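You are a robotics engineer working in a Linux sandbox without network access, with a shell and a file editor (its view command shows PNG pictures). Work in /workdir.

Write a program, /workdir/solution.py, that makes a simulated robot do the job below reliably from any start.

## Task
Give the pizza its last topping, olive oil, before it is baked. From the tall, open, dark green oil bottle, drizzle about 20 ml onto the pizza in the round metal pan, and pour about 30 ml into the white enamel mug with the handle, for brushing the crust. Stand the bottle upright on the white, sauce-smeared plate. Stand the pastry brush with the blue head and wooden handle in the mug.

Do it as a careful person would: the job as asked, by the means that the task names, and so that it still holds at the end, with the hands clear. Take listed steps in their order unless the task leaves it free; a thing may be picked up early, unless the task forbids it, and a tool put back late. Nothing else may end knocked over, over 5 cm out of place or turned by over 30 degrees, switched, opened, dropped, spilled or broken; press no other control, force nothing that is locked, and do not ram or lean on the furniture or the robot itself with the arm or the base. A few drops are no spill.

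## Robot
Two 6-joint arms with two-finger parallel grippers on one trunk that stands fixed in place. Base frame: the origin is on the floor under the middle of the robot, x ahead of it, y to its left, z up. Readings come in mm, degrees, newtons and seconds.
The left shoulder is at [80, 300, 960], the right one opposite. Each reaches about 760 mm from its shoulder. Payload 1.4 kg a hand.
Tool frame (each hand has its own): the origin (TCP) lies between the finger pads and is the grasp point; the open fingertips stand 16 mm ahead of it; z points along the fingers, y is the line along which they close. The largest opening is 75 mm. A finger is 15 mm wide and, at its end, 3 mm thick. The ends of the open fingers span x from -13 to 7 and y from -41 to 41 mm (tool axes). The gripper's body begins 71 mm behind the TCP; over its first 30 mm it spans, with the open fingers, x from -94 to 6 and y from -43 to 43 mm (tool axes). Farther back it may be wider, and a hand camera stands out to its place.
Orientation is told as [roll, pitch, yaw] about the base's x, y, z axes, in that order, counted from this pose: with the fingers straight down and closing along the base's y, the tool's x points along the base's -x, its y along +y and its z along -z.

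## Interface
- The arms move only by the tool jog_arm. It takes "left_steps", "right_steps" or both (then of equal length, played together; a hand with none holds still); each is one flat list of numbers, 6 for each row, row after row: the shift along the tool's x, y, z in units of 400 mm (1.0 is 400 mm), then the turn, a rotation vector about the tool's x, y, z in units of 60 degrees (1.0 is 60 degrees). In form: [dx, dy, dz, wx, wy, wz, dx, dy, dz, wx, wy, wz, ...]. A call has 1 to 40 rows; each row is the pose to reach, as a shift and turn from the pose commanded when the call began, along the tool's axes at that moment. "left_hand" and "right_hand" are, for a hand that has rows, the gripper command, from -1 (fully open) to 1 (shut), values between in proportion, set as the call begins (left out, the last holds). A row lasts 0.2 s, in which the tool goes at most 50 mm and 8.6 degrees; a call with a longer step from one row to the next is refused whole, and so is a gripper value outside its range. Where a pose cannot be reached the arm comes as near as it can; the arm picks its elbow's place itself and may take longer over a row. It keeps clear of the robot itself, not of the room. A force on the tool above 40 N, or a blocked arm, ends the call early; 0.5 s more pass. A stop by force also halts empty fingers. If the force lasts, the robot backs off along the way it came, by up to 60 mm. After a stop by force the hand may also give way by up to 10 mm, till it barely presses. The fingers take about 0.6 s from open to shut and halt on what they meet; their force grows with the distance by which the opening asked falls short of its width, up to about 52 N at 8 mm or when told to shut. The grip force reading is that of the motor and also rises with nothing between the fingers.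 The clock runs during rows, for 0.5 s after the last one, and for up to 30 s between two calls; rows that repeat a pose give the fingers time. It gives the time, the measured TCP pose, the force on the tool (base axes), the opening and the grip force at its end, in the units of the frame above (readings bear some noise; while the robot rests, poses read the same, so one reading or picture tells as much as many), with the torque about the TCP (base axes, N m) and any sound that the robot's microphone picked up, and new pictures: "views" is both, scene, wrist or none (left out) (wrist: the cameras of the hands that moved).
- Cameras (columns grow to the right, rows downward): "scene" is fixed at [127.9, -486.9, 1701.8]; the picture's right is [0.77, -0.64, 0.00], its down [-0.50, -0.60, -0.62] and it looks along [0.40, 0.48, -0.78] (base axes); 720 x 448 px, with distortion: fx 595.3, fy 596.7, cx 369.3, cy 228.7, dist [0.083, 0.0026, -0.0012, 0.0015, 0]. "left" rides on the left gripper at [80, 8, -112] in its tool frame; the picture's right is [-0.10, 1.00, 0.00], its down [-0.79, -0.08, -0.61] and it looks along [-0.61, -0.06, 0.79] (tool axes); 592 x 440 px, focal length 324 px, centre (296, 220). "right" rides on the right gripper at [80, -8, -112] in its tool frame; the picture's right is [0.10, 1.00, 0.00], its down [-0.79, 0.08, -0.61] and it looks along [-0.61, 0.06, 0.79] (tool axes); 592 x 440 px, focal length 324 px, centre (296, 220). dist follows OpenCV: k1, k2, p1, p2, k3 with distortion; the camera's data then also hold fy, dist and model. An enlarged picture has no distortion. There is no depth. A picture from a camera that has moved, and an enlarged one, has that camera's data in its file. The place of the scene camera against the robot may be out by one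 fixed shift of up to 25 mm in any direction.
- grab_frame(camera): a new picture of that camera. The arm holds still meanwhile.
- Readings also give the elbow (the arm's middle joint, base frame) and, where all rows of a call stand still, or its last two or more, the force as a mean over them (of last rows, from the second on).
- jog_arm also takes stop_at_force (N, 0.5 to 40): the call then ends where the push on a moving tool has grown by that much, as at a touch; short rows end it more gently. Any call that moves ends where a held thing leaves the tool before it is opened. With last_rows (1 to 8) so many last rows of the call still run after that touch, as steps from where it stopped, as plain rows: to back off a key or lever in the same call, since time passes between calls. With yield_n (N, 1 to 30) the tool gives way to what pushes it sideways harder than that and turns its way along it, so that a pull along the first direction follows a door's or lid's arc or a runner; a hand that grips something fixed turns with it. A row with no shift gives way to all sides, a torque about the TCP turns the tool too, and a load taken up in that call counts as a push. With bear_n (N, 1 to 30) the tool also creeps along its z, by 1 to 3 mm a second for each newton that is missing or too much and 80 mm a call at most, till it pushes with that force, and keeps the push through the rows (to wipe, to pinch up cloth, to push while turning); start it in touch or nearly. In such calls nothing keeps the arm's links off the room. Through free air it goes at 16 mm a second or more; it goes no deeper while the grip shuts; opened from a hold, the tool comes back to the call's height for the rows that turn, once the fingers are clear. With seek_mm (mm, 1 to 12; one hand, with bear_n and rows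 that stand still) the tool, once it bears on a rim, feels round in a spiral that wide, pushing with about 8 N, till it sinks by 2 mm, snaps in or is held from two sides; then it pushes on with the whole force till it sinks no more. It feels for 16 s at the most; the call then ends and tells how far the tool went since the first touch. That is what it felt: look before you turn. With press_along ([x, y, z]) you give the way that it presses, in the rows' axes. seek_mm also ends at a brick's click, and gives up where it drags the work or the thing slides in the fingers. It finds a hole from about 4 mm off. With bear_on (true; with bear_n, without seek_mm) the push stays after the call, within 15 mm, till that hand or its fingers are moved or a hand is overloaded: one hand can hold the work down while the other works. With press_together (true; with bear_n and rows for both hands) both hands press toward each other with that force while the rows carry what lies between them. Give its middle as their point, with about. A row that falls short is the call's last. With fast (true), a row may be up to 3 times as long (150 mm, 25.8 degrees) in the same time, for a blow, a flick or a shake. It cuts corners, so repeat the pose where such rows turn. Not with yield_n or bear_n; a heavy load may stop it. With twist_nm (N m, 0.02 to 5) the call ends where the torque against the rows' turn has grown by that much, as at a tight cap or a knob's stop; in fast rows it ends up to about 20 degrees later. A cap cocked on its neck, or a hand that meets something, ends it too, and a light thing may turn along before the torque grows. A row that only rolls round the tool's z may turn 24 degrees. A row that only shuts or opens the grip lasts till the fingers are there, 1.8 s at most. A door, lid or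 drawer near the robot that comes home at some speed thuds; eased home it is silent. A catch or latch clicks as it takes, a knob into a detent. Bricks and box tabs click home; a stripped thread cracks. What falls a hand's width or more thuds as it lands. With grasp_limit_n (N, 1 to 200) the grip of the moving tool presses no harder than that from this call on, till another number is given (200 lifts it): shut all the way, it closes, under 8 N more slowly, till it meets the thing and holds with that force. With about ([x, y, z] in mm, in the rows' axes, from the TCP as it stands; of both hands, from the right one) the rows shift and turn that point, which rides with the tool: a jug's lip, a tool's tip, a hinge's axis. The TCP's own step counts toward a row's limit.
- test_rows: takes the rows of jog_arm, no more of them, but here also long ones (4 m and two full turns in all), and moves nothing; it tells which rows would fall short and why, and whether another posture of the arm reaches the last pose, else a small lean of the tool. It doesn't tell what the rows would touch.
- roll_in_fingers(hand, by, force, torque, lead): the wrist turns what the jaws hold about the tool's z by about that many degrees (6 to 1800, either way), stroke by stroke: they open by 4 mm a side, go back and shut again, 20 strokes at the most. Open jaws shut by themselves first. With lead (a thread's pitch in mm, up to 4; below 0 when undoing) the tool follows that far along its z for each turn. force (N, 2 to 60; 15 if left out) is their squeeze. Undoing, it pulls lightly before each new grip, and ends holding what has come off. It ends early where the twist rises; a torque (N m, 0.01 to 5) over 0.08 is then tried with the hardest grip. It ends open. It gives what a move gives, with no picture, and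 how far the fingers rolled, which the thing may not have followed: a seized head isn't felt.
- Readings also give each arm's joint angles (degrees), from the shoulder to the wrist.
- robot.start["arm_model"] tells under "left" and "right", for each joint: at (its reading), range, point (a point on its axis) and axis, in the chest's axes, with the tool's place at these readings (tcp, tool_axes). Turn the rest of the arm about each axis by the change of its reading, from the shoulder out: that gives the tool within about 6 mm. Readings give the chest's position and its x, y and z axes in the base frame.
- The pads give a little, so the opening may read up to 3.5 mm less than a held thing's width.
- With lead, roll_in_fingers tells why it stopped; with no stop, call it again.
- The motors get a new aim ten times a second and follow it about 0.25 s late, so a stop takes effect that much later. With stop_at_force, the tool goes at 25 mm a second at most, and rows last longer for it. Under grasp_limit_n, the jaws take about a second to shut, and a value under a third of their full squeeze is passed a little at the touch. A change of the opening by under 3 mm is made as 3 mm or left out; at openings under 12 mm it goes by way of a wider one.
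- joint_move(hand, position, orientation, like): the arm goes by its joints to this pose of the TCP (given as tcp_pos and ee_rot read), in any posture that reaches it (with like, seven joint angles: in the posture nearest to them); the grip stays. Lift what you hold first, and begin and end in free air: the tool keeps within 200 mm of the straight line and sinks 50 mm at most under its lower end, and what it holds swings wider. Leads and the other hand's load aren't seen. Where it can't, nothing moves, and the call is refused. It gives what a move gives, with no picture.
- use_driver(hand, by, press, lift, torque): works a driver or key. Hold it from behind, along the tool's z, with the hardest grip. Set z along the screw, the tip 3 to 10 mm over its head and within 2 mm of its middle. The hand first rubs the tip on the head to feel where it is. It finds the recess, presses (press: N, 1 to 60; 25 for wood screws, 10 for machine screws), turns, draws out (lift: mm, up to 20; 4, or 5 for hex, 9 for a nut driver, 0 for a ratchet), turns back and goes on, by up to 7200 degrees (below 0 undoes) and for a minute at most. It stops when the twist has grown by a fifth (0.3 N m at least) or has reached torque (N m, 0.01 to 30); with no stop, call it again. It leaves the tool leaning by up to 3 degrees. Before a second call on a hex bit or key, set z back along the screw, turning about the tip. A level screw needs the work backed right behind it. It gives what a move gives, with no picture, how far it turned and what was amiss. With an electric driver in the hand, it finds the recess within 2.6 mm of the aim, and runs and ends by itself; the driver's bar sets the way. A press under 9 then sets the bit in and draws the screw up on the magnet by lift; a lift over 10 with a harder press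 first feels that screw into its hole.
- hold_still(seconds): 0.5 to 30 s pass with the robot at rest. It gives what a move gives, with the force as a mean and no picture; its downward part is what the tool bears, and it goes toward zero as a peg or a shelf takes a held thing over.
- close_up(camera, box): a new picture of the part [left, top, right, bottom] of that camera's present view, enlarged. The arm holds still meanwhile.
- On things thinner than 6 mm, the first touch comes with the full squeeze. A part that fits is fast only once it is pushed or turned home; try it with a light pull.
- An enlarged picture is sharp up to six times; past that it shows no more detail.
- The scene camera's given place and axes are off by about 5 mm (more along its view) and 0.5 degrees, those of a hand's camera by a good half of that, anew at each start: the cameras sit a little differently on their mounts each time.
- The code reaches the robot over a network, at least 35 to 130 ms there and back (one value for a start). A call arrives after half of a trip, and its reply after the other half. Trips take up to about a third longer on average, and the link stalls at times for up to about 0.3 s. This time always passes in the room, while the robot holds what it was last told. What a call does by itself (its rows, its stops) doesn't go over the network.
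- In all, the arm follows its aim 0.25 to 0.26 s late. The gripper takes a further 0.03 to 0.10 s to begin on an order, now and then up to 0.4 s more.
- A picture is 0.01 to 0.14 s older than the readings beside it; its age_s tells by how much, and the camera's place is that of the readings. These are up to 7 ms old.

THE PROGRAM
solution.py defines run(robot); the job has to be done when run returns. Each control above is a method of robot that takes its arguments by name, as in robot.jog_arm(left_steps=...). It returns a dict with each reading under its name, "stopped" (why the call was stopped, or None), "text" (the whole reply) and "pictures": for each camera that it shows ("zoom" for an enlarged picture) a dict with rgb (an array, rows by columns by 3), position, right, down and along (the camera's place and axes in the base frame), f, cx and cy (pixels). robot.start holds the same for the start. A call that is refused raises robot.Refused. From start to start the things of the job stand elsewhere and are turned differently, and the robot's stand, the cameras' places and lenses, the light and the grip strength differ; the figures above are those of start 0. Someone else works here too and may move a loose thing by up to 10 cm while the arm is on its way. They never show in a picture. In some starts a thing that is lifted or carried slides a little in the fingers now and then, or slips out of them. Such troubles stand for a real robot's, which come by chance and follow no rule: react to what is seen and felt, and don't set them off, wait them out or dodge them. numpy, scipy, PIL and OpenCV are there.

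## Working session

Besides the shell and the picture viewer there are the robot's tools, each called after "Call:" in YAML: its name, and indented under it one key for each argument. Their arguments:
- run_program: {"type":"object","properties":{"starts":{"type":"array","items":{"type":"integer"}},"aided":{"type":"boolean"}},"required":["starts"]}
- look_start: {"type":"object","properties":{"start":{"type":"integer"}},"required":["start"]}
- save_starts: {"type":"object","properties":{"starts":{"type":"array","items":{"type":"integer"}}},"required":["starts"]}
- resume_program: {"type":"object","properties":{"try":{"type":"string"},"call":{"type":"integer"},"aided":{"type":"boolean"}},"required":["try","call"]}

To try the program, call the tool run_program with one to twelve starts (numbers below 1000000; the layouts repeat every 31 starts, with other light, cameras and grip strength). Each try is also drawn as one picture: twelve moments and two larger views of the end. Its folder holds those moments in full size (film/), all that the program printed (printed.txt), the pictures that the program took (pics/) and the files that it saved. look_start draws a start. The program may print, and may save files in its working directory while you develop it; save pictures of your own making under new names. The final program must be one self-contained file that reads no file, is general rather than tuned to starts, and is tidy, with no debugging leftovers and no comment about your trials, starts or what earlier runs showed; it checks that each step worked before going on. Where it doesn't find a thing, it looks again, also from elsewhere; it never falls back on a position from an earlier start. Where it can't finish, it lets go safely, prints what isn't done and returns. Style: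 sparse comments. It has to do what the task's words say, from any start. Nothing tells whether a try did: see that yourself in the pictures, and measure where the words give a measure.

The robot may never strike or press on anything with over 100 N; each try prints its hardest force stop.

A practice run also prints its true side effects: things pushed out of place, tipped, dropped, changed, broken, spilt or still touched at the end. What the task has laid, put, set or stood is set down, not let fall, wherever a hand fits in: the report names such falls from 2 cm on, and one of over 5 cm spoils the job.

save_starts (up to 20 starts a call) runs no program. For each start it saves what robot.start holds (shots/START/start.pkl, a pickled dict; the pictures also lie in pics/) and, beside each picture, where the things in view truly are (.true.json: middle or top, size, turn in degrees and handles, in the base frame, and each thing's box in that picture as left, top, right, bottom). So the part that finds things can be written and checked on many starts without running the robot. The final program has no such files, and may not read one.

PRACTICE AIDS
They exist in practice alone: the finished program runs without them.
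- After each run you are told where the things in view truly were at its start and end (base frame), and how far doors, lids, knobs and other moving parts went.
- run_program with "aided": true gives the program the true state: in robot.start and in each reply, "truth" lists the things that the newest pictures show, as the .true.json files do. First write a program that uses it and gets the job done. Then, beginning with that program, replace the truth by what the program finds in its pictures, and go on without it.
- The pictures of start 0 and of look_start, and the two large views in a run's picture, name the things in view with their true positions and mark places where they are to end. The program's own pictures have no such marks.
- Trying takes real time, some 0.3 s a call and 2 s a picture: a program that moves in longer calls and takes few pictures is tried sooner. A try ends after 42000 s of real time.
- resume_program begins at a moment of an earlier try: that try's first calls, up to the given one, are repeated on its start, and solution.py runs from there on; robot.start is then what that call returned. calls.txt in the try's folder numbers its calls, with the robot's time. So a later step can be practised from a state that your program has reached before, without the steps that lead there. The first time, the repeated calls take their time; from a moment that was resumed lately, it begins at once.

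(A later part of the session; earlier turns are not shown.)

```bash
cd /workdir; cat src/calib.py src/plan.py src/oil.py
```

```text
def features(view):
    """Rays and descriptors, taken from the picture and from its top-down rectification."""
    sift = cv2.SIFT_create(2000, contrastThreshold=0.012, enable_precise_upscale=True)
    grey = cv2.cvtColor(view.rgb, cv2.COLOR_RGB2GRAY)
    plain = np.array([[1, 0, -view.centre[0]], [0, 1, -view.centre[1]], [0, 0, view.f]])
    flat = view.T[:3, :3].T @ [[1, 0, -520], [0, -1, 520], [0, 0, -280]]
    rays, codes = [], []
    for to_ray, size in ((plain, grey.shape), (flat, (1040, 1040))):
        ray = np.dstack([*np.mgrid[:size[0], :size[1]][::-1], np.ones(size)]) @ to_ray.T
        uv = (ray[..., :2] / np.maximum(ray[..., 2:], 1.0) * view.f + view.centre).astype(np.float32)
        free = cv2.erode(cv2.remap(view.free, uv, None, cv2.INTER_NEAREST), np.ones((7, 7))) * (ray[..., 2] > 1.0)
        x, y, w, h = cv2.boundingRect(free.astype(np.uint8))
        if min(w, h) < 50:
            continue
        image = cv2.remap(grey, uv[y:y + h, x:x + w], None, cv2.INTER_CUBIC, borderMode=cv2.BORDER_REPLICATE)
        points, found = sift.detectAndCompute(image, free[y:y + h, x:x + w].astype(np.uint8))
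        if len(points) >= 20:
            rays.append(unit(np.array([[p.pt[0] + x, p.pt[1] + y, 1.0] for p in points]) @ to_ray.T))
            codes.append(np.sqrt(found / found.sum(1, keepdims=True)))
    return list(zip(rays, codes))


def epipolar(Ti, Tj, A, B):
    """Angular miss of matched rays and its derivative by the turn and shift of both cameras."""
    a, b, base = A @ Ti[:3, :3].T, B @ Tj[:3, :3].T, Tj[:3, 3] - Ti[:3, 3]
    u, v = np.cross(b, base), np.cross(base, a)
    size = np.sqrt((u * u + v * v).sum(1))[:, None]
    normal = np.cross(a, b) / size
    miss = normal @ base
    normal -= np.outer(miss, base) / (base @ base)
    return miss, np.c_[np.cross(a, u) / size, -normal, np.cross(b, v) / size, normal]


def matches(views):
    found, pairs = [features(view) for view in views], []
    for i, j in itertools.combinations(range(len(views)), 2):
        rays = [np.zeros((0, 6))]
        for (A, a), (B, b) in zip(found[i], found[j]):
            alike = a @ b.T
            rows, best, back = np.arange(len(a)), alike.argmax(1), alike.argmax(0)
            first = alike[rows, best]
            alike[rows, best] = -1.0
            rays.append(np.c_[A, B[best]][(1.0 - first < 0.64 * (1.0 - alike.max(1))) & (back[best] == rows)])
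        A, B = np.hsplit(np.unique(np.vstack(rays), axis=0), 2)
        near = abs(epipolar(views[i].T, views[j].T, A, B)[0]) < 0.14
        A, B = A[near], B[near]
        if len(A) < 15:
            continue
        _, agree = cv2.findEssentialMat(A[:, :2] / A[:, 2:], B[:, :2] / B[:, 2:], np.eye(3), cv2.RANSAC, 0.999, 1 / FOCAL)
        if agree is not None and agree.sum() >= max(14, 0.4 * len(A)):
            pairs.append((i, j, A[agree.ravel() > 0], B[agree.ravel() > 0]))
    return pairs


class Calibration:
    """Fits both arms' errors so that matched rays meet and known rims lie level on one table."""

    def __init__(self, arms, views):
        self.arms, self.views = arms, views
        each = np.r_[np.repeat([0.5, 3.0, 0.3, 2.5], 3), 10.0, 4.0, 3.0]
        # Unknowns: each view's own small error, three rims' shifts, both arms' errors, the table's height.
        self.prior = np.r_[np.tile(np.repeat([math.radians(0.15), 1.0], 3), len(views)), [50.0, 50.0, 0.7] * 3, each, each, 50.0]
        self.x, self.count = np.zeros(len(self.prior)), 6 * len(views) + 9
        self.pairs = matches(views)

    def place_views(self):
        """Sets the views' poses; gives the derivative of poses and rims by the unknowns."""
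        spread = np.eye(self.count, len(self.x))
        spread[self.count - 7::3, -1] = 1.0
        for i, view in enumerate(self.views):
            first, own = self.count + 15 * self.arms.index(view.arm), self.x[6 * i:6 * i + 6]
            view.arm.error = self.x[first:first + 15].copy()
            T = view.arm.camera(view.q, view.told, view.arm.error)
            for k, step in enumerate(np.eye(15) * 0.01):
                U = view.arm.camera(view.q, view.told, view.arm.error + step)
                D = U[:3, :3] @ T[:3, :3].T
                spread[6 * i:6 * i + 6, first + k] = np.r_[(D - D.T)[[2, 0, 1], [1, 2, 0]] / 2, U[:3, 3] - T[:3, 3]] / 0.01
            view.T = pose(turned(np.degrees(own[:3])) @ T[:3, :3], T[:3, 3] + own[3:])
        return spread

    def fit(self, scales, feet=None):
        """Gives the median miss of the matched rays in pixels."""
        for scale in scales:
            spread, terms = self.place_views(), []
            for i, j, A, B in self.pairs:
                miss, J = epipolar(self.views[i].T, self.views[j].T, A, B)
                terms.append((miss * FOCAL, J * FOCAL, min(scale, 0.6) if feet else scale, np.r_[6 * i:6 * i + 6, 6 * j:6 * j + 6]))
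            typical = float(np.median(abs(np.concatenate([term[0] for term in terms]))))
            for k, name in enumerate(feet or ()):
                own = np.arange(3) + self.count - 9 + 3 * k
                foot = feet[name] + spread[own] @ self.x
                for i, view in enumerate(self.views):
                    miss, J = rim_misses(name, view, foot, rim_points(name, view, foot, 3.0 + 2.0 * scale))
                    terms.append((miss, J, scale, np.r_[6 * i:6 * i + 6, own]))
            H, g = np.zeros((self.count, self.count)), np.zeros(self.count)
            for miss, J, width, own in terms:
                weighted = J.T / (width**2 + miss**2)
                H[np.ix_(own, own)] += weighted @ J
                g[own] += weighted @ miss
            self.x -= np.linalg.solve(spread.T @ H @ spread + np.diag(self.prior**-2.0), spread.T @ g + self.x / self.prior**2)
        self.place_views()
        return typical

    def level(self):
        """The median height at which well-spread rays meet."""
        heights = []
        for i, j, A, B in self.pairs:
            Ti, Tj = self.views[i].T, self.views[j].T
            a, b, base = A @ Ti[:3, :3].T, B @ Tj[:3, :3].T, Tj[:3, 3] - Ti[:3, 3]
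            ab = (a * b).sum(1)
            z = Ti[2, 3] + a[:, 2] * (a @ base - ab * (b @ base)) / (1.0 - ab**2 + 1e-9)
            heights += list(z[(ab < 0.985) & (z > 500.0)])
        return float(np.median(heights))


def calibrate(arms, views, middle, half):
    """Sets the arms' errors and the views' poses; gives the table's height."""
    calibration = Calibration(arms, views)
    if len(calibration.pairs) < len(views) // 2:
        raise Failure("the hand cameras show too little")
    calibration.fit((30, 15, 8, 4, 2, 1, 1, 0.6, 0.6, 0.6))
    start = np.array([*middle, calibration.level() - 8.0])
    fits = {name: fit_rim(name, views, rim_candidates(name, views, start, half, 1)[0][0], 20.0) for name in RIMS}
    feet = {name: foot for name, (foot, share) in fits.items() if share > 0.3}
    if not feet:
        return start[2]
    table = np.median([foot[2] for foot in feet.values()])
    calibration.fit((3, 2, 2, 1, 1, 1, 0.7, 0.7, 0.7, 0.7), {name: np.r_[foot[:2], table] for name, foot in feet.items()})
    return table + calibration.x[-1]


REST = np.array([-35.0, 0.0, 85.0, 75.0, 90.0, 0.0])
SURVEY = np.array([[-50, 5, 75, 80, 75, -75], [-30, -10, 90, 80, 70, -70], [-5, 25, 55, 80, 50, -60],
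                   [15, 25, 55, 80, 50, -90], [40, -20, 95, 75, 100, -10], [50, -10, 90, 75, 115, 50],
                   [45, -15, 95, 80, 110, 65], [10, -15, 95, 80, 115, 65], REST], float)
SURVEY_AGAIN = np.vstack([(SURVEY[:-2] + SURVEY[1:-1]) / 2.0, REST])
STAND, STAND_HALF = np.array([30.0, 0.0, 600.0]), np.array([135.0, 445.0, 285.0])


def gaps(spheres, others):
    return np.linalg.norm(spheres[:, None, :3] - others[:, :3], axis=2) - spheres[:, 3:] - others[:, 3]


class Space:
    """What an arm keeps clear of: a floor, upright posts (x, y, radius, top) and the other arm at some joint angles."""

    def __init__(self, arm, floor, posts, other, angles, gap):
        """With a gap, the fingers are that far open and may reach down through the floor."""
        self.arm, self.floor, self.gap, self.posts = arm, floor, gap, np.reshape(posts, (-1, 4))
        self.others = np.vstack([NOTHING, *map(other.spheres, angles)])
        self.ghosts = np.vstack([NOTHING, *map(other.ghost, angles)])

    def body_room(self, s):
        p, r = s[:, :3], s[:, 3]
        stand = np.linalg.norm(np.maximum(abs(p[:-3] - STAND) - STAND_HALF, 0.0), axis=1) - r[:-3]
        shoulder = np.linalg.norm(p[:-7] - shoulder_of(self.arm.hand), axis=1) - r[:-7] - 57.0
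        mast = np.hypot(p[:, 0] + 25.0, p[:, 1]) - r - 70.0
        return min(stand.min(), shoulder.min(), mast.min(), gaps(s[:-10], s[-4:]).min() + 10.0)

    def room(self, q):
        s = self.arm.spheres(q, self.gap)
        p, r = s[:, :3], s[:, 3]
        body, apart = self.body_room(s), gaps(s, self.others).min(initial=999.0)
        room = min(body, apart - 10.0, (p[:, 2] - r)[6 if self.gap else 0:].min() - self.floor,
                   *(2.0 * abs(q - barred).max() - 20.0 for barred in self.arm.barred))
        if len(self.posts):
            aside = np.linalg.norm(p[:, None, :2] - self.posts[:, :2], axis=2) - self.posts[:, 2]
            room = min(room, (np.hypot(np.maximum(aside, 0.0), np.maximum(p[:, 2:] - self.posts[:, 3], 0.0)) - r[:, None]).min())
        if body < 45.0 or apart < 160.0:
            ghost = self.arm.ghost(q)
            room = min(room, self.body_room(ghost), gaps(ghost, self.ghosts).min(initial=999.0) - 3.0)
        return room

    def route(self, start, goal, margin=25.0, allowed=lambda q: True):
        """Joint waypoints from start to goal, found by two growing trees, or None."""
        ends = [(q, self.room(q) - 3.0) for q in (start, goal)]

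        def fine(q):
            need = min(margin, *(room + 0.5 * abs(q - end).max() for end, room in ends))
            return self.room(q) > need and allowed(q)

        clear = lambda a, b: all(fine(q) for q in between(a, b, 3.0))
        if clear(start, goal):
            return [goal]
        random, trees = np.random.default_rng(0), ([[start]], [[goal]])
        low, high = (LIMITS + self.arm.error[:6, None] + [3.0, -3.0]).T
        for n in range(1500):
            target = start + (goal - start) * random.uniform() + random.normal(0.0, 12.0 + 0.04 * n, 6)
            target, reached = np.clip(target, low, high), []
            for tree in trees:
                branch = min(tree, key=lambda nodes: abs(nodes[-1] - target).max())
                steps = between(branch[-1], target, 3.0)
                free = list(itertools.takewhile(fine, steps))
                if len(free) == len(steps):
                    reached.append(branch + [target])
                if len(free) > 2:
                    tree.append(branch + [free[-1]])
            if len(reached) == 2:
                nodes, path = reached[0] + reached[1][-2::-1], []
                while len(nodes) > 1:
                    far = next((k for k in range(len(nodes) - 1, 1, -1) if clear(nodes[0], nodes[k])), 1)
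                    nodes = nodes[far:]
                    path.append(nodes[0])
                return path
        return None


def rise(arm, height):
    """Go straight up, leaning the fingers forward only where the wrist needs it."""
    T, path = arm.tool(), []
    across, lean = rz(SIDE[arm.hand] * arm.aim[0])[:, 1], 0.0
    for z in np.arange(T[2, 3] + 15.0, height + 15.0, 15.0):
        for lean in np.arange(lean, 60.0, 2.0):
            q, room = arm.solve(pose(turned(-lean * across) @ T[:3, :3], [*T[:2, 3], z]))
            if room > 0.0:
                path.append(q)
                break
    if path:
        arm.follow(path)


CELLS = np.array([[x, y, z] for z in np.arange(BOTTOM + 1.0, TALL, 2.0)
                  for half, power in [[np.interp(z, SECTIONS[:, 0], column) for column in SECTIONS.T[1:]]]
                  for x in np.arange(-29.0, 30.0, 2.0) for y in np.arange(-29.0, 30.0, 2.0)
                  if abs(x) ** power + abs(y) ** power < (half - WALL) ** power])
MOUTH = 10.0
BLURS = (2.0, 0.9, 0.4)


def volume_under(up, height):
    """Millilitres in the bottle below a level plane; up is the vertical in the bottle's frame."""
    return 0.008 * np.clip((height - CELLS @ up) / 2.0 + 0.5, 0.0, 1.0).sum()


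def onset_tilt(volume, spin):
    """The tilt at which this much oil reaches the lip."""
    tilts = np.arange(100.0, 45.0, -1.0)
    ups = [(ry(tilt) @ rz(spin))[2] for tilt in tilts]
    return float(np.interp(volume, [volume_under(up, TALL * up[2] - MOUTH * math.hypot(*up[:2])) for up in ups], tilts))


class Print:
    """The label as it was first seen. By it the bottle is found again to a fraction of a millimetre."""

    def __init__(self, view, B):
        eye, self.parts = apply(inv(B), view.T[:3, 3]), {}
        for blur, step in zip(BLURS, (2.5, 1.3, 0.8)):
            points = np.array([[x, side * face_at(x), z] for side, half, _, (low, high) in LABELS if side * eye[1] > 0.0
                               for x in np.arange(1.0 - half, half, step) for z in np.arange(low, high + 2.0, step)])
            tone, free = self.detail(view, B, points, blur).T
            self.parts[blur] = points[free > 0.99], tone[free > 0.99]

    @staticmethod
    def detail(view, B, points, blur, shifts=0.0):
        if ("print", blur) not in view.fields:
            grey, pixels = view.log.mean(2), blur * view.f / np.linalg.norm(apply(B, 130.0 * UP) - view.T[:3, 3])
            tone = cv2.GaussianBlur(grey, (0, 0), pixels) - cv2.GaussianBlur(grey, (0, 0), 2.5 * pixels)
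            view.fields["print", blur] = np.dstack([np.tanh(6.0 * tone), cv2.erode(view.free, np.ones((9, 9)))])
        return sample(view.fields["print", blur], view.project(apply(B, points) + shifts))

    def score(self, views, B, blur, shifts=np.zeros((1, 3))):
        points, first = self.parts[blur]
        tone, free = np.moveaxis(self.detail(views[-1], B, points, blur, shifts[:, None]), -1, 0)
        return (tone * free) @ first / np.sqrt(((tone**2 * free).sum(1) + 1.0) * (free @ first**2 + 0.1 * first @ first))


def fit_held(score, views, B, labels, drop, loose):
    """The pose and score of a held bottle near B, whose y is the fingers' closing line: it slides and turns about that.

    It is sought up to drop mm lower; if loose, also a little along y and spun about its own axis."""
    moved = lambda x: B @ shifted(GRIP_HEIGHT * UP + x[:3]) @ pose(turned(x[3:]), np.zeros(3)) @ shifted(-GRIP_HEIGHT * UP)
    slides = np.array(list(itertools.product(range(-18, 13, 3), (0, -3, 3) if loose else [0], range(-drop, 10, 3))), float)
    starts, leeway = [], [3.0, 0.7, 6.0] if loose else [0.7, 0.7, 1.5]
    for turn, spin in itertools.product(np.arange(-12.0, 13.0, 3.0), (0.0, -7.0, 7.0) if loose else [0.0]):
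        values = score(views, moved(np.array([0, 0, 0, 0, turn, spin])) @ labels, BLURS[0], slides @ B[:3, :3].T)
        values -= 0.001 * (np.linalg.norm(slides, axis=1) + 2.0 * abs(turn) + abs(spin))
        starts.append((values.max(), np.r_[slides[values.argmax()], 0.0, turn, spin]))
    ray = unit(apply(inv(B), views[-1].T[:3, 3]) - GRIP_HEIGHT * UP)
    fits, ways = [], np.vstack([np.diag([1.0, 1.0, 1.0, 0.3, 0.5, 1.0]), np.r_[2.0 * ray, 0.0, 0.0, 0.0]])
    for _, x in sorted(starts, key=lambda start: -start[0])[:3]:
        for blur in BLURS:
            def agreement(step):
                y = x + step @ ways
                return score(views, moved(y) @ labels, blur)[0] - 0.004 * ((y[[1, 3, 5]] / leeway) ** 2).sum()
            step, value = climb(agreement, [blur] * len(ways), 4)
            x = x + step @ ways
        fits.append((moved(x), value))
    return max(fits, key=lambda fit: fit[1])


def oil_level(view, B, levels):
    """The level at which a bright line on the near wall parts brown oil from its bluer surface; None if that is in doubt."""
    eye, up = apply(inv(B), view.T[:3, 3]), B[2, :3]
    rings = np.array([section(z, WALL, 180) for z in levels])
    rings[..., 2] -= rings[..., :2] @ up[:2] / up[2]
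    normals = unit(np.cross(np.roll(rings, -1, 1) - np.roll(rings, 1, 1), UP))
    open_ = (normals * unit((eye - rings) * [1, 1, 0])).sum(2) > 0.3
    glass = rings + unit(eye - rings) * 1.4 * WALL
    for side, half, _, (_, top) in LABELS:
        open_ &= (side * glass[..., 1] < 0.0) | (abs(glass[..., 0]) > half + 1.5) | (glass[..., 2] > top + 4.0)
    open_ &= sample(view.free, view.project(apply(B, rings))) > 0.99
    tones = cv2.GaussianBlur(view.log, (0, 0), max(0.6, 0.2 * view.f / np.linalg.norm(eye - GRIP_HEIGHT * UP)))
    oil, below, on, above, top = (sample(tones, view.project(apply(B, rings + rise * UP))) for rise in (-1.8, -1.0, 0.0, 1.0, 2.6))
    mean = lambda values: (values * open_).sum(1) / (open_.sum(1) + 10.0)
    line = mean(np.clip((on - np.maximum(below, above)) @ [10.0, 2.0, 0.0], 0.0, 1.0))
    line -= np.median(line)
    score = line * (0.5 + mean(np.clip((top - oil) @ [-12.0, 6.0, 6.0], -0.4, 1.0)))
    apart = abs(levels - levels[score.argmax()])
    level = float(np.average(levels, weights=np.maximum(line, 0.0) ** 2 * (apart < 0.9) + 1e-12))
    return level if score.max() > max(0.07, 2.4 * score[apart > 1.1].max()) else None
```

```bash
cd /workdir; cat src/find.py
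```

```text
# Rims: radius, height over the table, and the brightness across them from inside to outside.
RIMS = {"pan": (180.6, 44.0, (-0.5, 1.0, -0.5)), "plate": (99.3, 19.0, (1.0, 0.0, -1.0)),
        "mug": (43.0, 78.0, (0.5, -1.0, 0.5))}


def edge_field(log, free, blur):
    """Edge directions as doubled angles, with a strength that saturates."""
    soft = cv2.GaussianBlur(log, (0, 0), max(0.8, blur / 2.0))
    gx, gy = cv2.Sobel(soft, -1, 1, 0) / 8.0, cv2.Sobel(soft, -1, 0, 1) / 8.0
    xx, yy, xy = (gx * gx).mean(2), (gy * gy).mean(2), (gx * gy).mean(2)
    size = np.sqrt(xx + yy) + 1e-6
    weight = cv2.erode(free, np.ones((5, 5))) / (size * (size + 0.03 / max(1.0, blur / 1.6)))
    return cv2.GaussianBlur(np.dstack([(xx - yy) * weight, 2.0 * xy * weight]), (0, 0), blur)


def grid(middle, half, step):
    across = np.arange(-round(half / step), round(half / step) + 1) * step
    return np.dstack(np.meshgrid(middle[0] + across, middle[1] + across))


def spread(view, image, xy, z):
    """The picture laid onto a level grid, and where it was seen."""
    uv = view.project(np.dstack([xy, np.full(xy.shape[:2], z)])).astype(np.float32)
    return cv2.remap(image, uv, None, cv2.INTER_LINEAR), cv2.remap(view.free, uv, None, cv2.INTER_LINEAR)


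def peaks(score, count, apart):
    score, found = score.copy(), []
    for _ in range(count):
        i, j = np.unravel_index(score.argmax(), score.shape)
        found.append((i, j))
        score[max(0, i - apart):i + apart + 1, max(0, j - apart):j + apart + 1] = -9.0
    return found


def ring(centre, radius, count=90):
    turn = np.arange(count) * 2.0 * math.pi / count
    return centre + radius * np.c_[np.cos(turn), np.sin(turn), np.zeros(count)]


def rim_points(name, view, foot, reach):
    """Where a rim shows within reach (mm) of its expected place: ring indices, pixels, normals, count in view."""
    radius, height, profile = RIMS[name]
    uv = view.project(ring(foot + height * UP, radius))
    along = unit(np.roll(uv, -1, 0) - np.roll(uv, 1, 0))
    normal = np.c_[-along[:, 1], along[:, 0]]
    pixel = view.f / np.linalg.norm(foot + height * UP - view.T[:3, 3])
    side, far = int(4 * max(2.0, 2.6 * pixel)), int(4 * max(2.0, reach * pixel))
    offsets = np.arange(-far - side, far + side + 1) / 4.0
    grey = cv2.GaussianBlur(view.log.mean(2), (0, 0), max(0.6, side / 16.0))
    across = sample(grey, uv[:, None] + normal[:, None] * offsets[:, None])
    answer = sum(w * across[:, k * side:k * side + 2 * far + 1] for k, w in enumerate(profile))
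    best, seen = answer.argmax(1), sample(view.free, uv) > 0.99
    good = seen & (answer.max(1) > 0.07) & (best > 0) & (best < 2 * far)
    return np.flatnonzero(good), (uv + normal * offsets[best + side, None])[good], normal[good], seen.sum()


def rim_misses(name, view, foot, points):
    """Pixel misses, and their derivative by the camera's turn and shift and by the foot point."""
    radius, height, _ = RIMS[name]
    rim, normal = ring(foot + height * UP, radius)[points[0]], points[2]
    uv, away = view.project(rim), rim - view.T[:3, 3]
    pull = np.c_[normal * view.f, -(normal * (uv - view.centre)).sum(1)] @ view.T[:3, :3].T / (away @ view.T[:3, 2:3])
    return ((uv - points[1]) * normal).sum(1), np.c_[np.cross(pull, away), -pull, pull]


def fit_rim(name, views, foot, loose):
    """The fitted foot point and the share of the visible rim that agrees with it."""
    level, share = foot[2], 0.0
    for reach in (8.0, 6.0, 4.0):
        marks = [(view, rim_points(name, view, foot, reach)) for view in views]
        if sum(len(points[0]) for _, points in marks) < 20:
            return foot, 0.0
        for _ in range(4):
            rows = [np.c_[rim_misses(name, view, foot, points)] * np.linalg.norm(foot - view.T[:3, 3]) / view.f
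                    for view, points in marks]
            miss, J = np.vstack(rows)[:, 0], np.vstack(rows)[:, 7:]
            weighted = J.T / (1.0 + (4.0 * miss / reach) ** 2)
            foot = foot - np.linalg.solve(weighted @ J + np.diag([0.01, 0.01, loose**-2]),
                                          weighted @ miss + UP * (foot[2] - level) / loose**2)
        share = (abs(miss) < 1.5).sum() / (sum(points[3] for _, points in marks) + 10.0)
    return foot, share


def rim_candidates(name, views, middle, half, count):
    radius, height, _ = RIMS[name]
    xy = grid(middle, half + radius, 3.0)
    field, seen = 0.0, 0.0
    for view in views:
        log, free = spread(view, view.log, xy, middle[2] + height)
        field, seen = field + edge_field(log, free, 1.2), seen + free
    x, y = grid((0.0, 0.0), radius + 6.0, 3.0).transpose(2, 0, 1)
    r = np.hypot(x, y) + 1e-6
    band = np.exp(-((r - radius) / 3.0) ** 2)
    band /= band.sum()
    blend = lambda image, kernel: cv2.filter2D(np.ascontiguousarray(image), -1, kernel, borderType=cv2.BORDER_CONSTANT)
    score = blend(field[..., 0], band * (x * x - y * y) / r**2) + blend(field[..., 1], band * 2 * x * y / r**2)
    score /= blend(seen, band) + 0.25 * math.sqrt(len(views))
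    score[abs(xy - middle[:2]).max(2) > half] = -9.0
    return [(np.array([*xy[i, j], middle[2]]), score[i, j]) for i, j in peaks(score, count, 6)]


# The bottle's sections: height, outer half-width, squareness. Its labels are on the -y and +y faces.
SECTIONS = np.array([[0, 29, 4.8], [4, 31, 4.8], [192, 31, 4.8], [202, 28.5, 3.6], [215, 20.5, 2.4], [228, 13.6, 2],
                     [288, 13.6, 2]])
TALL, WALL, BOTTOM = 288.0, 3.0, 8.0
LW = 0.5
LABELS = ((-1.0, 25.5, (89.0, 165.0), (20.0, 165.0)), (1.0, 22.0, (37.0, 144.5), (37.0, 144.5)))


def section(z, inset=0.0, count=72):
    half, power = (np.interp(z, SECTIONS[:, 0], column) for column in SECTIONS.T[1:])
    way = ring(np.zeros(3), 1.0, count)
    return way * (half - inset) / (abs(way) ** power).sum(1, keepdims=True) ** (1.0 / power) + z * UP


def face_at(x):
    return 31.0 * (1.0 - abs(x / 31.0) ** 4.8) ** (1 / 4.8)


def shell(heights, inset):
    """Points, normals and upward tangents of the glass, section by section."""
    points = np.array([section(z, inset) for z in heights])
    up = unit(np.array([section(z + 1.0, inset) - section(z - 1.0, inset) for z in heights]))
    return points, unit(np.cross(np.roll(points, -1, 1) - np.roll(points, 1, 1), up)), up


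SHELLS = shell(np.arange(10.0, 284.0, 7.0), 0.0), shell(np.arange(14.0, 190.0, 10.0), WALL)


def bottle_edges(eye):
    """Points and directions of the edges that show from the eye, all in the bottle's frame."""
    parts = []
    for points, normals, up in SHELLS:
        facing, rows = abs((normals * unit(eye - points)).sum(2)), np.arange(len(points))
        left = np.cross(eye, points)[..., 2] > 0.0
        for side in (left, ~left):
            pick = np.where(side, facing, 9.0).argmin(1)
            parts.append(np.c_[points[rows, pick], up[rows, pick]][facing[rows, pick] < 0.15])
    for z, count in ((1.5, 36), (TALL, 12)):
        loop = section(z, count=count)
        loop = np.c_[loop, unit(np.roll(loop, -1, 0) - np.roll(loop, 1, 0))]
        parts.append(loop[(loop[:, :2] @ eye[:2] > 0.0) | (z == TALL)])
    for side, half, levels, (low, high) in LABELS:
        if side * eye[1] - 31.0 > 0.2 * abs(eye[0]):
            parts.append([[x, side * face_at(x), z, 1, 0, 0] for z in levels for x in np.linspace(4.0 - half, half - 4.0, 12)])
            parts.append([[x, side * face_at(x), z, 0, 0, 1] for x in (-half, half) for z in np.linspace(low + 4, high - 4, 14)])
    return np.hsplit(np.vstack(parts), 2)


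def edge_votes(view, points, ways, blur):
    """How well the picture's edges follow the given ones (blur in pixels), and which of them are in view."""
    if blur not in view.fields:
        view.fields[blur] = np.dstack([edge_field(view.log, view.free, blur), view.free])
    uv = view.project(points)
    x, y = np.moveaxis(unit(view.project(points + ways) - uv), -1, 0)
    field = sample(view.fields[blur], uv)
    return field[..., 0] * (y * y - x * x) - field[..., 1] * 2.0 * x * y, field[..., 2]


def bottle_score(views, B, blur, shifts=np.zeros((1, 3))):
    """Mean edge agreement of the bottle at pose B, for each shift; blur in mm."""
    votes, seen = 0.0, 40.0
    for view in views:
        points, ways = bottle_edges(apply(inv(B), view.T[:3, 3]))
        pixels = blur * view.f / np.linalg.norm(apply(B, 140.0 * UP) - view.T[:3, 3])
        pixels = 1.5 ** max(0, round(math.log(pixels, 1.5)))
        vote, free = edge_votes(view, apply(B, points) + shifts[:, None], ways @ B[:3, :3].T, pixels)
        votes, seen = votes + vote.sum(1), seen + free.sum(1)
    return votes / seen


def label_marks():
    """Points of the bottle's wall, with 1 where a label is white and 0 where the bottle is dark at any fill."""
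    points = np.vstack([section(z, count=28) for z in np.arange(14.0, 164.0, 9.0)])
    x, y, z = points.T
    depth = np.max([np.min([side * y, half - abs(x), z - low, high - z], axis=0) for side, half, (low, high), _ in LABELS], axis=0)
    keep = (depth > 2.0) | (depth < -2.0) & (z < 108.0)
    return points[keep], (depth > 0.0)[keep].astype(float)


MARKS, WHITE = label_marks()


def label_score(views, B, shifts=np.zeros((1, 3))):
    """How much brighter the pictures are where the labels should be than elsewhere on the bottle, for each shift."""
    total, seen = 0.0, 20.0
    for view in views:
        if "white" not in view.fields:
            view.fields["white"] = np.dstack([cv2.GaussianBlur(view.log.min(2), (0, 0), 1.5), view.free])
        front = (unit(MARKS**3 * [1, 1, 0]) * unit(apply(inv(B), view.T[:3, 3]) - MARKS)).sum(1) > 0.25
        tone, free = np.moveaxis(sample(view.fields["white"], view.project(apply(B, MARKS) + shifts[:, None])), -1, 0)
        free = free * front
        white = WHITE - (free @ WHITE / (free.sum(1) + 1e-6))[:, None]
        total, seen = total + (free * white * tone).sum(1), seen + free.sum(1)
    return total / seen


def climb(score, steps, rounds=4):
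    """The offsets from zero, found by a shrinking pattern search, at which the score is highest."""
    x, best = np.zeros(len(steps)), score(np.zeros(len(steps)))
    for size in 0.5 ** np.arange(rounds):
        for _ in range(8):
            before = x
            for step in np.diag(steps) * size:
                for trial in (x + step, x - step):
                    value = score(trial)
                    if value > best:
                        x, best = trial, value
                        break
            if x is before:
                break
            value = score(2.0 * x - before)
            if value > best:
                x, best = 2.0 * x - before, value
    return x, best


def standing(x):
    return pose(rz(x[3]), x[:3])


def likeliest(views, fits):
    return max(fits, key=lambda fit: fit[1] + LW * label_score(views, fit[0])[0])


def fit_bottle(views, B, reach=0.0, turns=(0.0,)):
    """The pose and score of a standing bottle near B."""
    views = [view for view in views if sample(view.free, view.project(apply(B, np.outer([20, 80, 140, 200], UP)))).any()]
    if not views:
        return B, 0.0
    shifts = np.c_[grid((0.0, 0.0), reach, 3.0).reshape(-1, 2), np.zeros((2 * round(reach / 3.0) + 1) ** 2)]
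    starts = [B @ standing([0, 0, 0, turn]) for turn in turns]
    scores = np.array([bottle_score(views, C, 2.5, shifts) + LW * label_score(views, C, shifts) for C in starts])
    fits = []
    for k in np.argsort(-scores.max(1))[:3]:
        C = shifted(shifts[scores[k].argmax()]) @ starts[k]
        for blur in (2.5, 1.0):
            held = lambda x: 0.002 * (C[2, 3] + x[2] - B[2, 3]) ** 2
            x, score = climb(lambda x: bottle_score(views, C @ standing(x), blur)[0] - held(x), [blur, blur, 1.0, 2 * blur], 3)
            C = C @ standing(x)
        fits.append((C, score))
    return likeliest(views, fits)


def tint(view, table, weights, low, high):
    """A 0..1 map of one colour contrast, counted from the table's own colour."""
    contrast = cv2.GaussianBlur(view.log, (0, 0), 0.7) @ np.float32(weights)
    patch, free = spread(view, contrast, grid((560.0, 60.0), 500.0, 10.0), table)
    bright = spread(view, view.log.min(2), grid((560.0, 60.0), 500.0, 10.0), table)[0][free > 0.99]
    neutral = np.median(patch[free > 0.99][bright >= np.median(bright)]) if len(bright) > 30 else 0.0
    return np.clip((contrast - np.clip(neutral, -0.15, 0.15) - low) / (high - low), 0.0, 1.0).astype(np.float32)


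def find_bottle(views, middle, half):
    xy, green, seen = grid(middle, half, 5.0), 0.0, 3.0
    for view in views:
        image = tint(view, middle[2], (-0.6, 1.0, -0.4), 0.06, 0.16)
        for z in (25.0, 60.0, 100.0, 140.0, 180.0, 210.0):
            value, free = spread(view, image, xy, middle[2] + z)
            green, seen = green + value * free, seen + free
    score = cv2.GaussianBlur(green / seen, (0, 0), 3.0)
    places = [middle[:2]] + [xy[i, j] for i, j in peaks(score, 3, 8) if score[i, j] > 0.7 * score.max()]
    return likeliest(views, [fit_bottle(views, shifted([*place, middle[2]]), 27.0, np.arange(0.0, 360.0, 12.0)) for place in places])


def brush_masks(u, v):
    """Weights for wood and for blue at places along and across the brush; its head is at +u."""
    box = lambda low, high, half: (np.clip(np.minimum(u - low, high - u) / 3.0 + 0.5, 0, 1)
                                   * np.clip((half - abs(v)) / 3.0 + 0.5, 0, 1))
    masks = []
    for low, high, half in ((-102.0, 44.0, 9.0), (44.0, 103.0, 18.0)):
        inner, outer = box(low, high, half), box(low - 10.0, high + 10.0, half + 12.0)
        masks.append(inner / inner.sum() - (outer - inner) / (outer - inner).sum())
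    return masks


def brush_tints(view, table):
    wood = tint(view, table, (1, 0, -1), 0.15, 0.35) * (1.0 - tint(view, table, (1, -1, 0), 0.45, 0.6))
    return np.dstack([wood, tint(view, table, (0, -1, 1), 0.18, 0.33)]) - 0.5


def find_brush(views, middle, half, near=None):
    """The pose of a lying brush and its score. If it is known to lie near a pose, a part of it will do."""
    z, maps = middle[2] + 6.0, [brush_tints(view, middle[2]) for view in views]

    def mosaic(xy):
        total, seen = 0.0, 0.02
        for view, image in zip(views, maps):
            value, free = spread(view, image, xy, z)
            weight = free * (400.0 / np.linalg.norm(np.dstack([xy, np.full(free.shape, z)]) - view.T[:3, 3], axis=2)) ** 2
            total, seen = total + value * weight[..., None], seen + weight
        return (total / seen[..., None]).astype(np.float32), seen > 0.1

    xy, best = grid(middle, half + 110.0, 4.0), (-1.0, middle[:2], 0.0)
    image, kernel = mosaic(xy)[0], grid((0.0, 0.0), 120.0, 4.0)
    for yaw in np.arange(0.0, 360.0, 6.0) if near is None else heading_of(near[:, 0]) + np.arange(-12.0, 13.0, 6.0):
        masks = brush_masks(*(kernel @ rz(yaw)[:2, :2]).transpose(2, 0, 1))
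        wood, blue = (cv2.filter2D(image[..., k].copy(), -1, masks[k], borderType=cv2.BORDER_CONSTANT) for k in (0, 1))
        score = np.maximum(wood, 0.0) * (0.4 + np.maximum(blue, 0.0)) * (abs(xy - middle[:2]).max(2) <= half)
        if score.max() > best[0]:
            best = (score.max(), xy.reshape(-1, 2)[score.argmax()], yaw)
    B, xy = standing([*best[1], z, best[2]]), grid(best[1], 135.0, 1.5)
    image, seen = mosaic(xy)
    moved = lambda x: B @ standing([x[0], x[1], 0.0, x[2]])

    def agreement(x):
        masks = np.dstack(brush_masks(*((xy - moved(x)[:2, 3]) @ moved(x)[:2, :2]).transpose(2, 0, 1)))
        return (image * masks).sum() / max(0.5 * abs(masks)[seen].sum(), 1.7 if near is None else 0.6)

    start = max(np.outer(np.arange(-48.0, 49.0, 6.0), [1, 0, 0]), key=lambda x: agreement(x) - 0.003 * abs(x[0]))
    x, score = climb(lambda x: agreement(start + x) - 0.002 * abs(x[0]), [3.0, 2.0, 2.0])
    return moved(start + x), score


def brush_score(view, table, K, lowest):
    """How well wood and blue show, above the lowest height, where a raised brush at the pose K would have them."""
    if "brush" not in view.fields:
        view.fields["brush"] = brush_tints(view, table) * view.free[..., None]
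    u, v = np.meshgrid(np.arange(-112.0, 114.0, 3.0), np.arange(-30.0, 31.0, 2.0))
    side = unit(np.cross(K[:3, 0], K[:3, 3] - view.T[:3, 3]))
    points = K[:3, 3] + u[..., None] * K[:3, 0] + v[..., None] * side * (0.5 + 0.5 * abs(side @ K[:3, 1]))
    return (sample(view.fields["brush"], view.project(points)) * np.dstack(brush_masks(u, v)))[points[..., 2] > lowest].sum()


def fit_held_brush(view, table, K, grip):
    """The pose, near K, of a brush that may have turned and slid between the fingers; None if it is not seen."""
    moved = lambda x: K @ grip @ pose(ry(x[0]), np.zeros(3)) @ inv(grip) @ shifted(x[1:])
    score = lambda x: brush_score(view, table, moved(x), table) - abs(x) @ [0.008, 0.006, 0.008, 0.008]
    starts = np.array(list(itertools.product(range(-40, 41, 4), range(-32, 33, 8), (-4, 0, 4), [0])), float)
    start = max(starts, key=score)
    step, value = climb(lambda x: score(start + x), [2.0, 4.0, 3.0, 3.0], 3)
    return moved(start + step) if value > 0.2 else None


def clutter_map(views, middle, half):
    """A function that gives 0 for places on the bare table and up to 1 elsewhere."""
    xy, layers = grid(middle, half, 5.0), []
    for view in views:
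        log, free = spread(view, cv2.GaussianBlur(view.log, (0, 0), 1.0), xy, middle[2])
        near = np.linalg.norm(xy - view.T[:2, 3], axis=2) < 2.5 * (view.T[2, 3] - middle[2])
        seen = near & (cv2.erode(free, np.ones((3, 3))) > 0.99)
        if seen.sum() > 500:
            odd = log - np.median(log[seen & (log.min(2) >= np.median(log.min(2)[seen]))], axis=0)
            edges = np.linalg.norm(cv2.morphologyEx(log, cv2.MORPH_GRADIENT, np.ones((3, 3))), axis=2)
            layers.append(np.where(seen, np.minimum(1.0, edges + np.ptp(odd, axis=2) + 0.15 * abs(odd.mean(2))), np.nan))
    bare = 1.0 - np.ma.median(np.ma.masked_invalid(layers), axis=0).filled(1.0).astype(np.float32)
    return lambda points: 1.0 - sample(bare, (points[..., :2] - xy[0, 0]) / 5.0)
```

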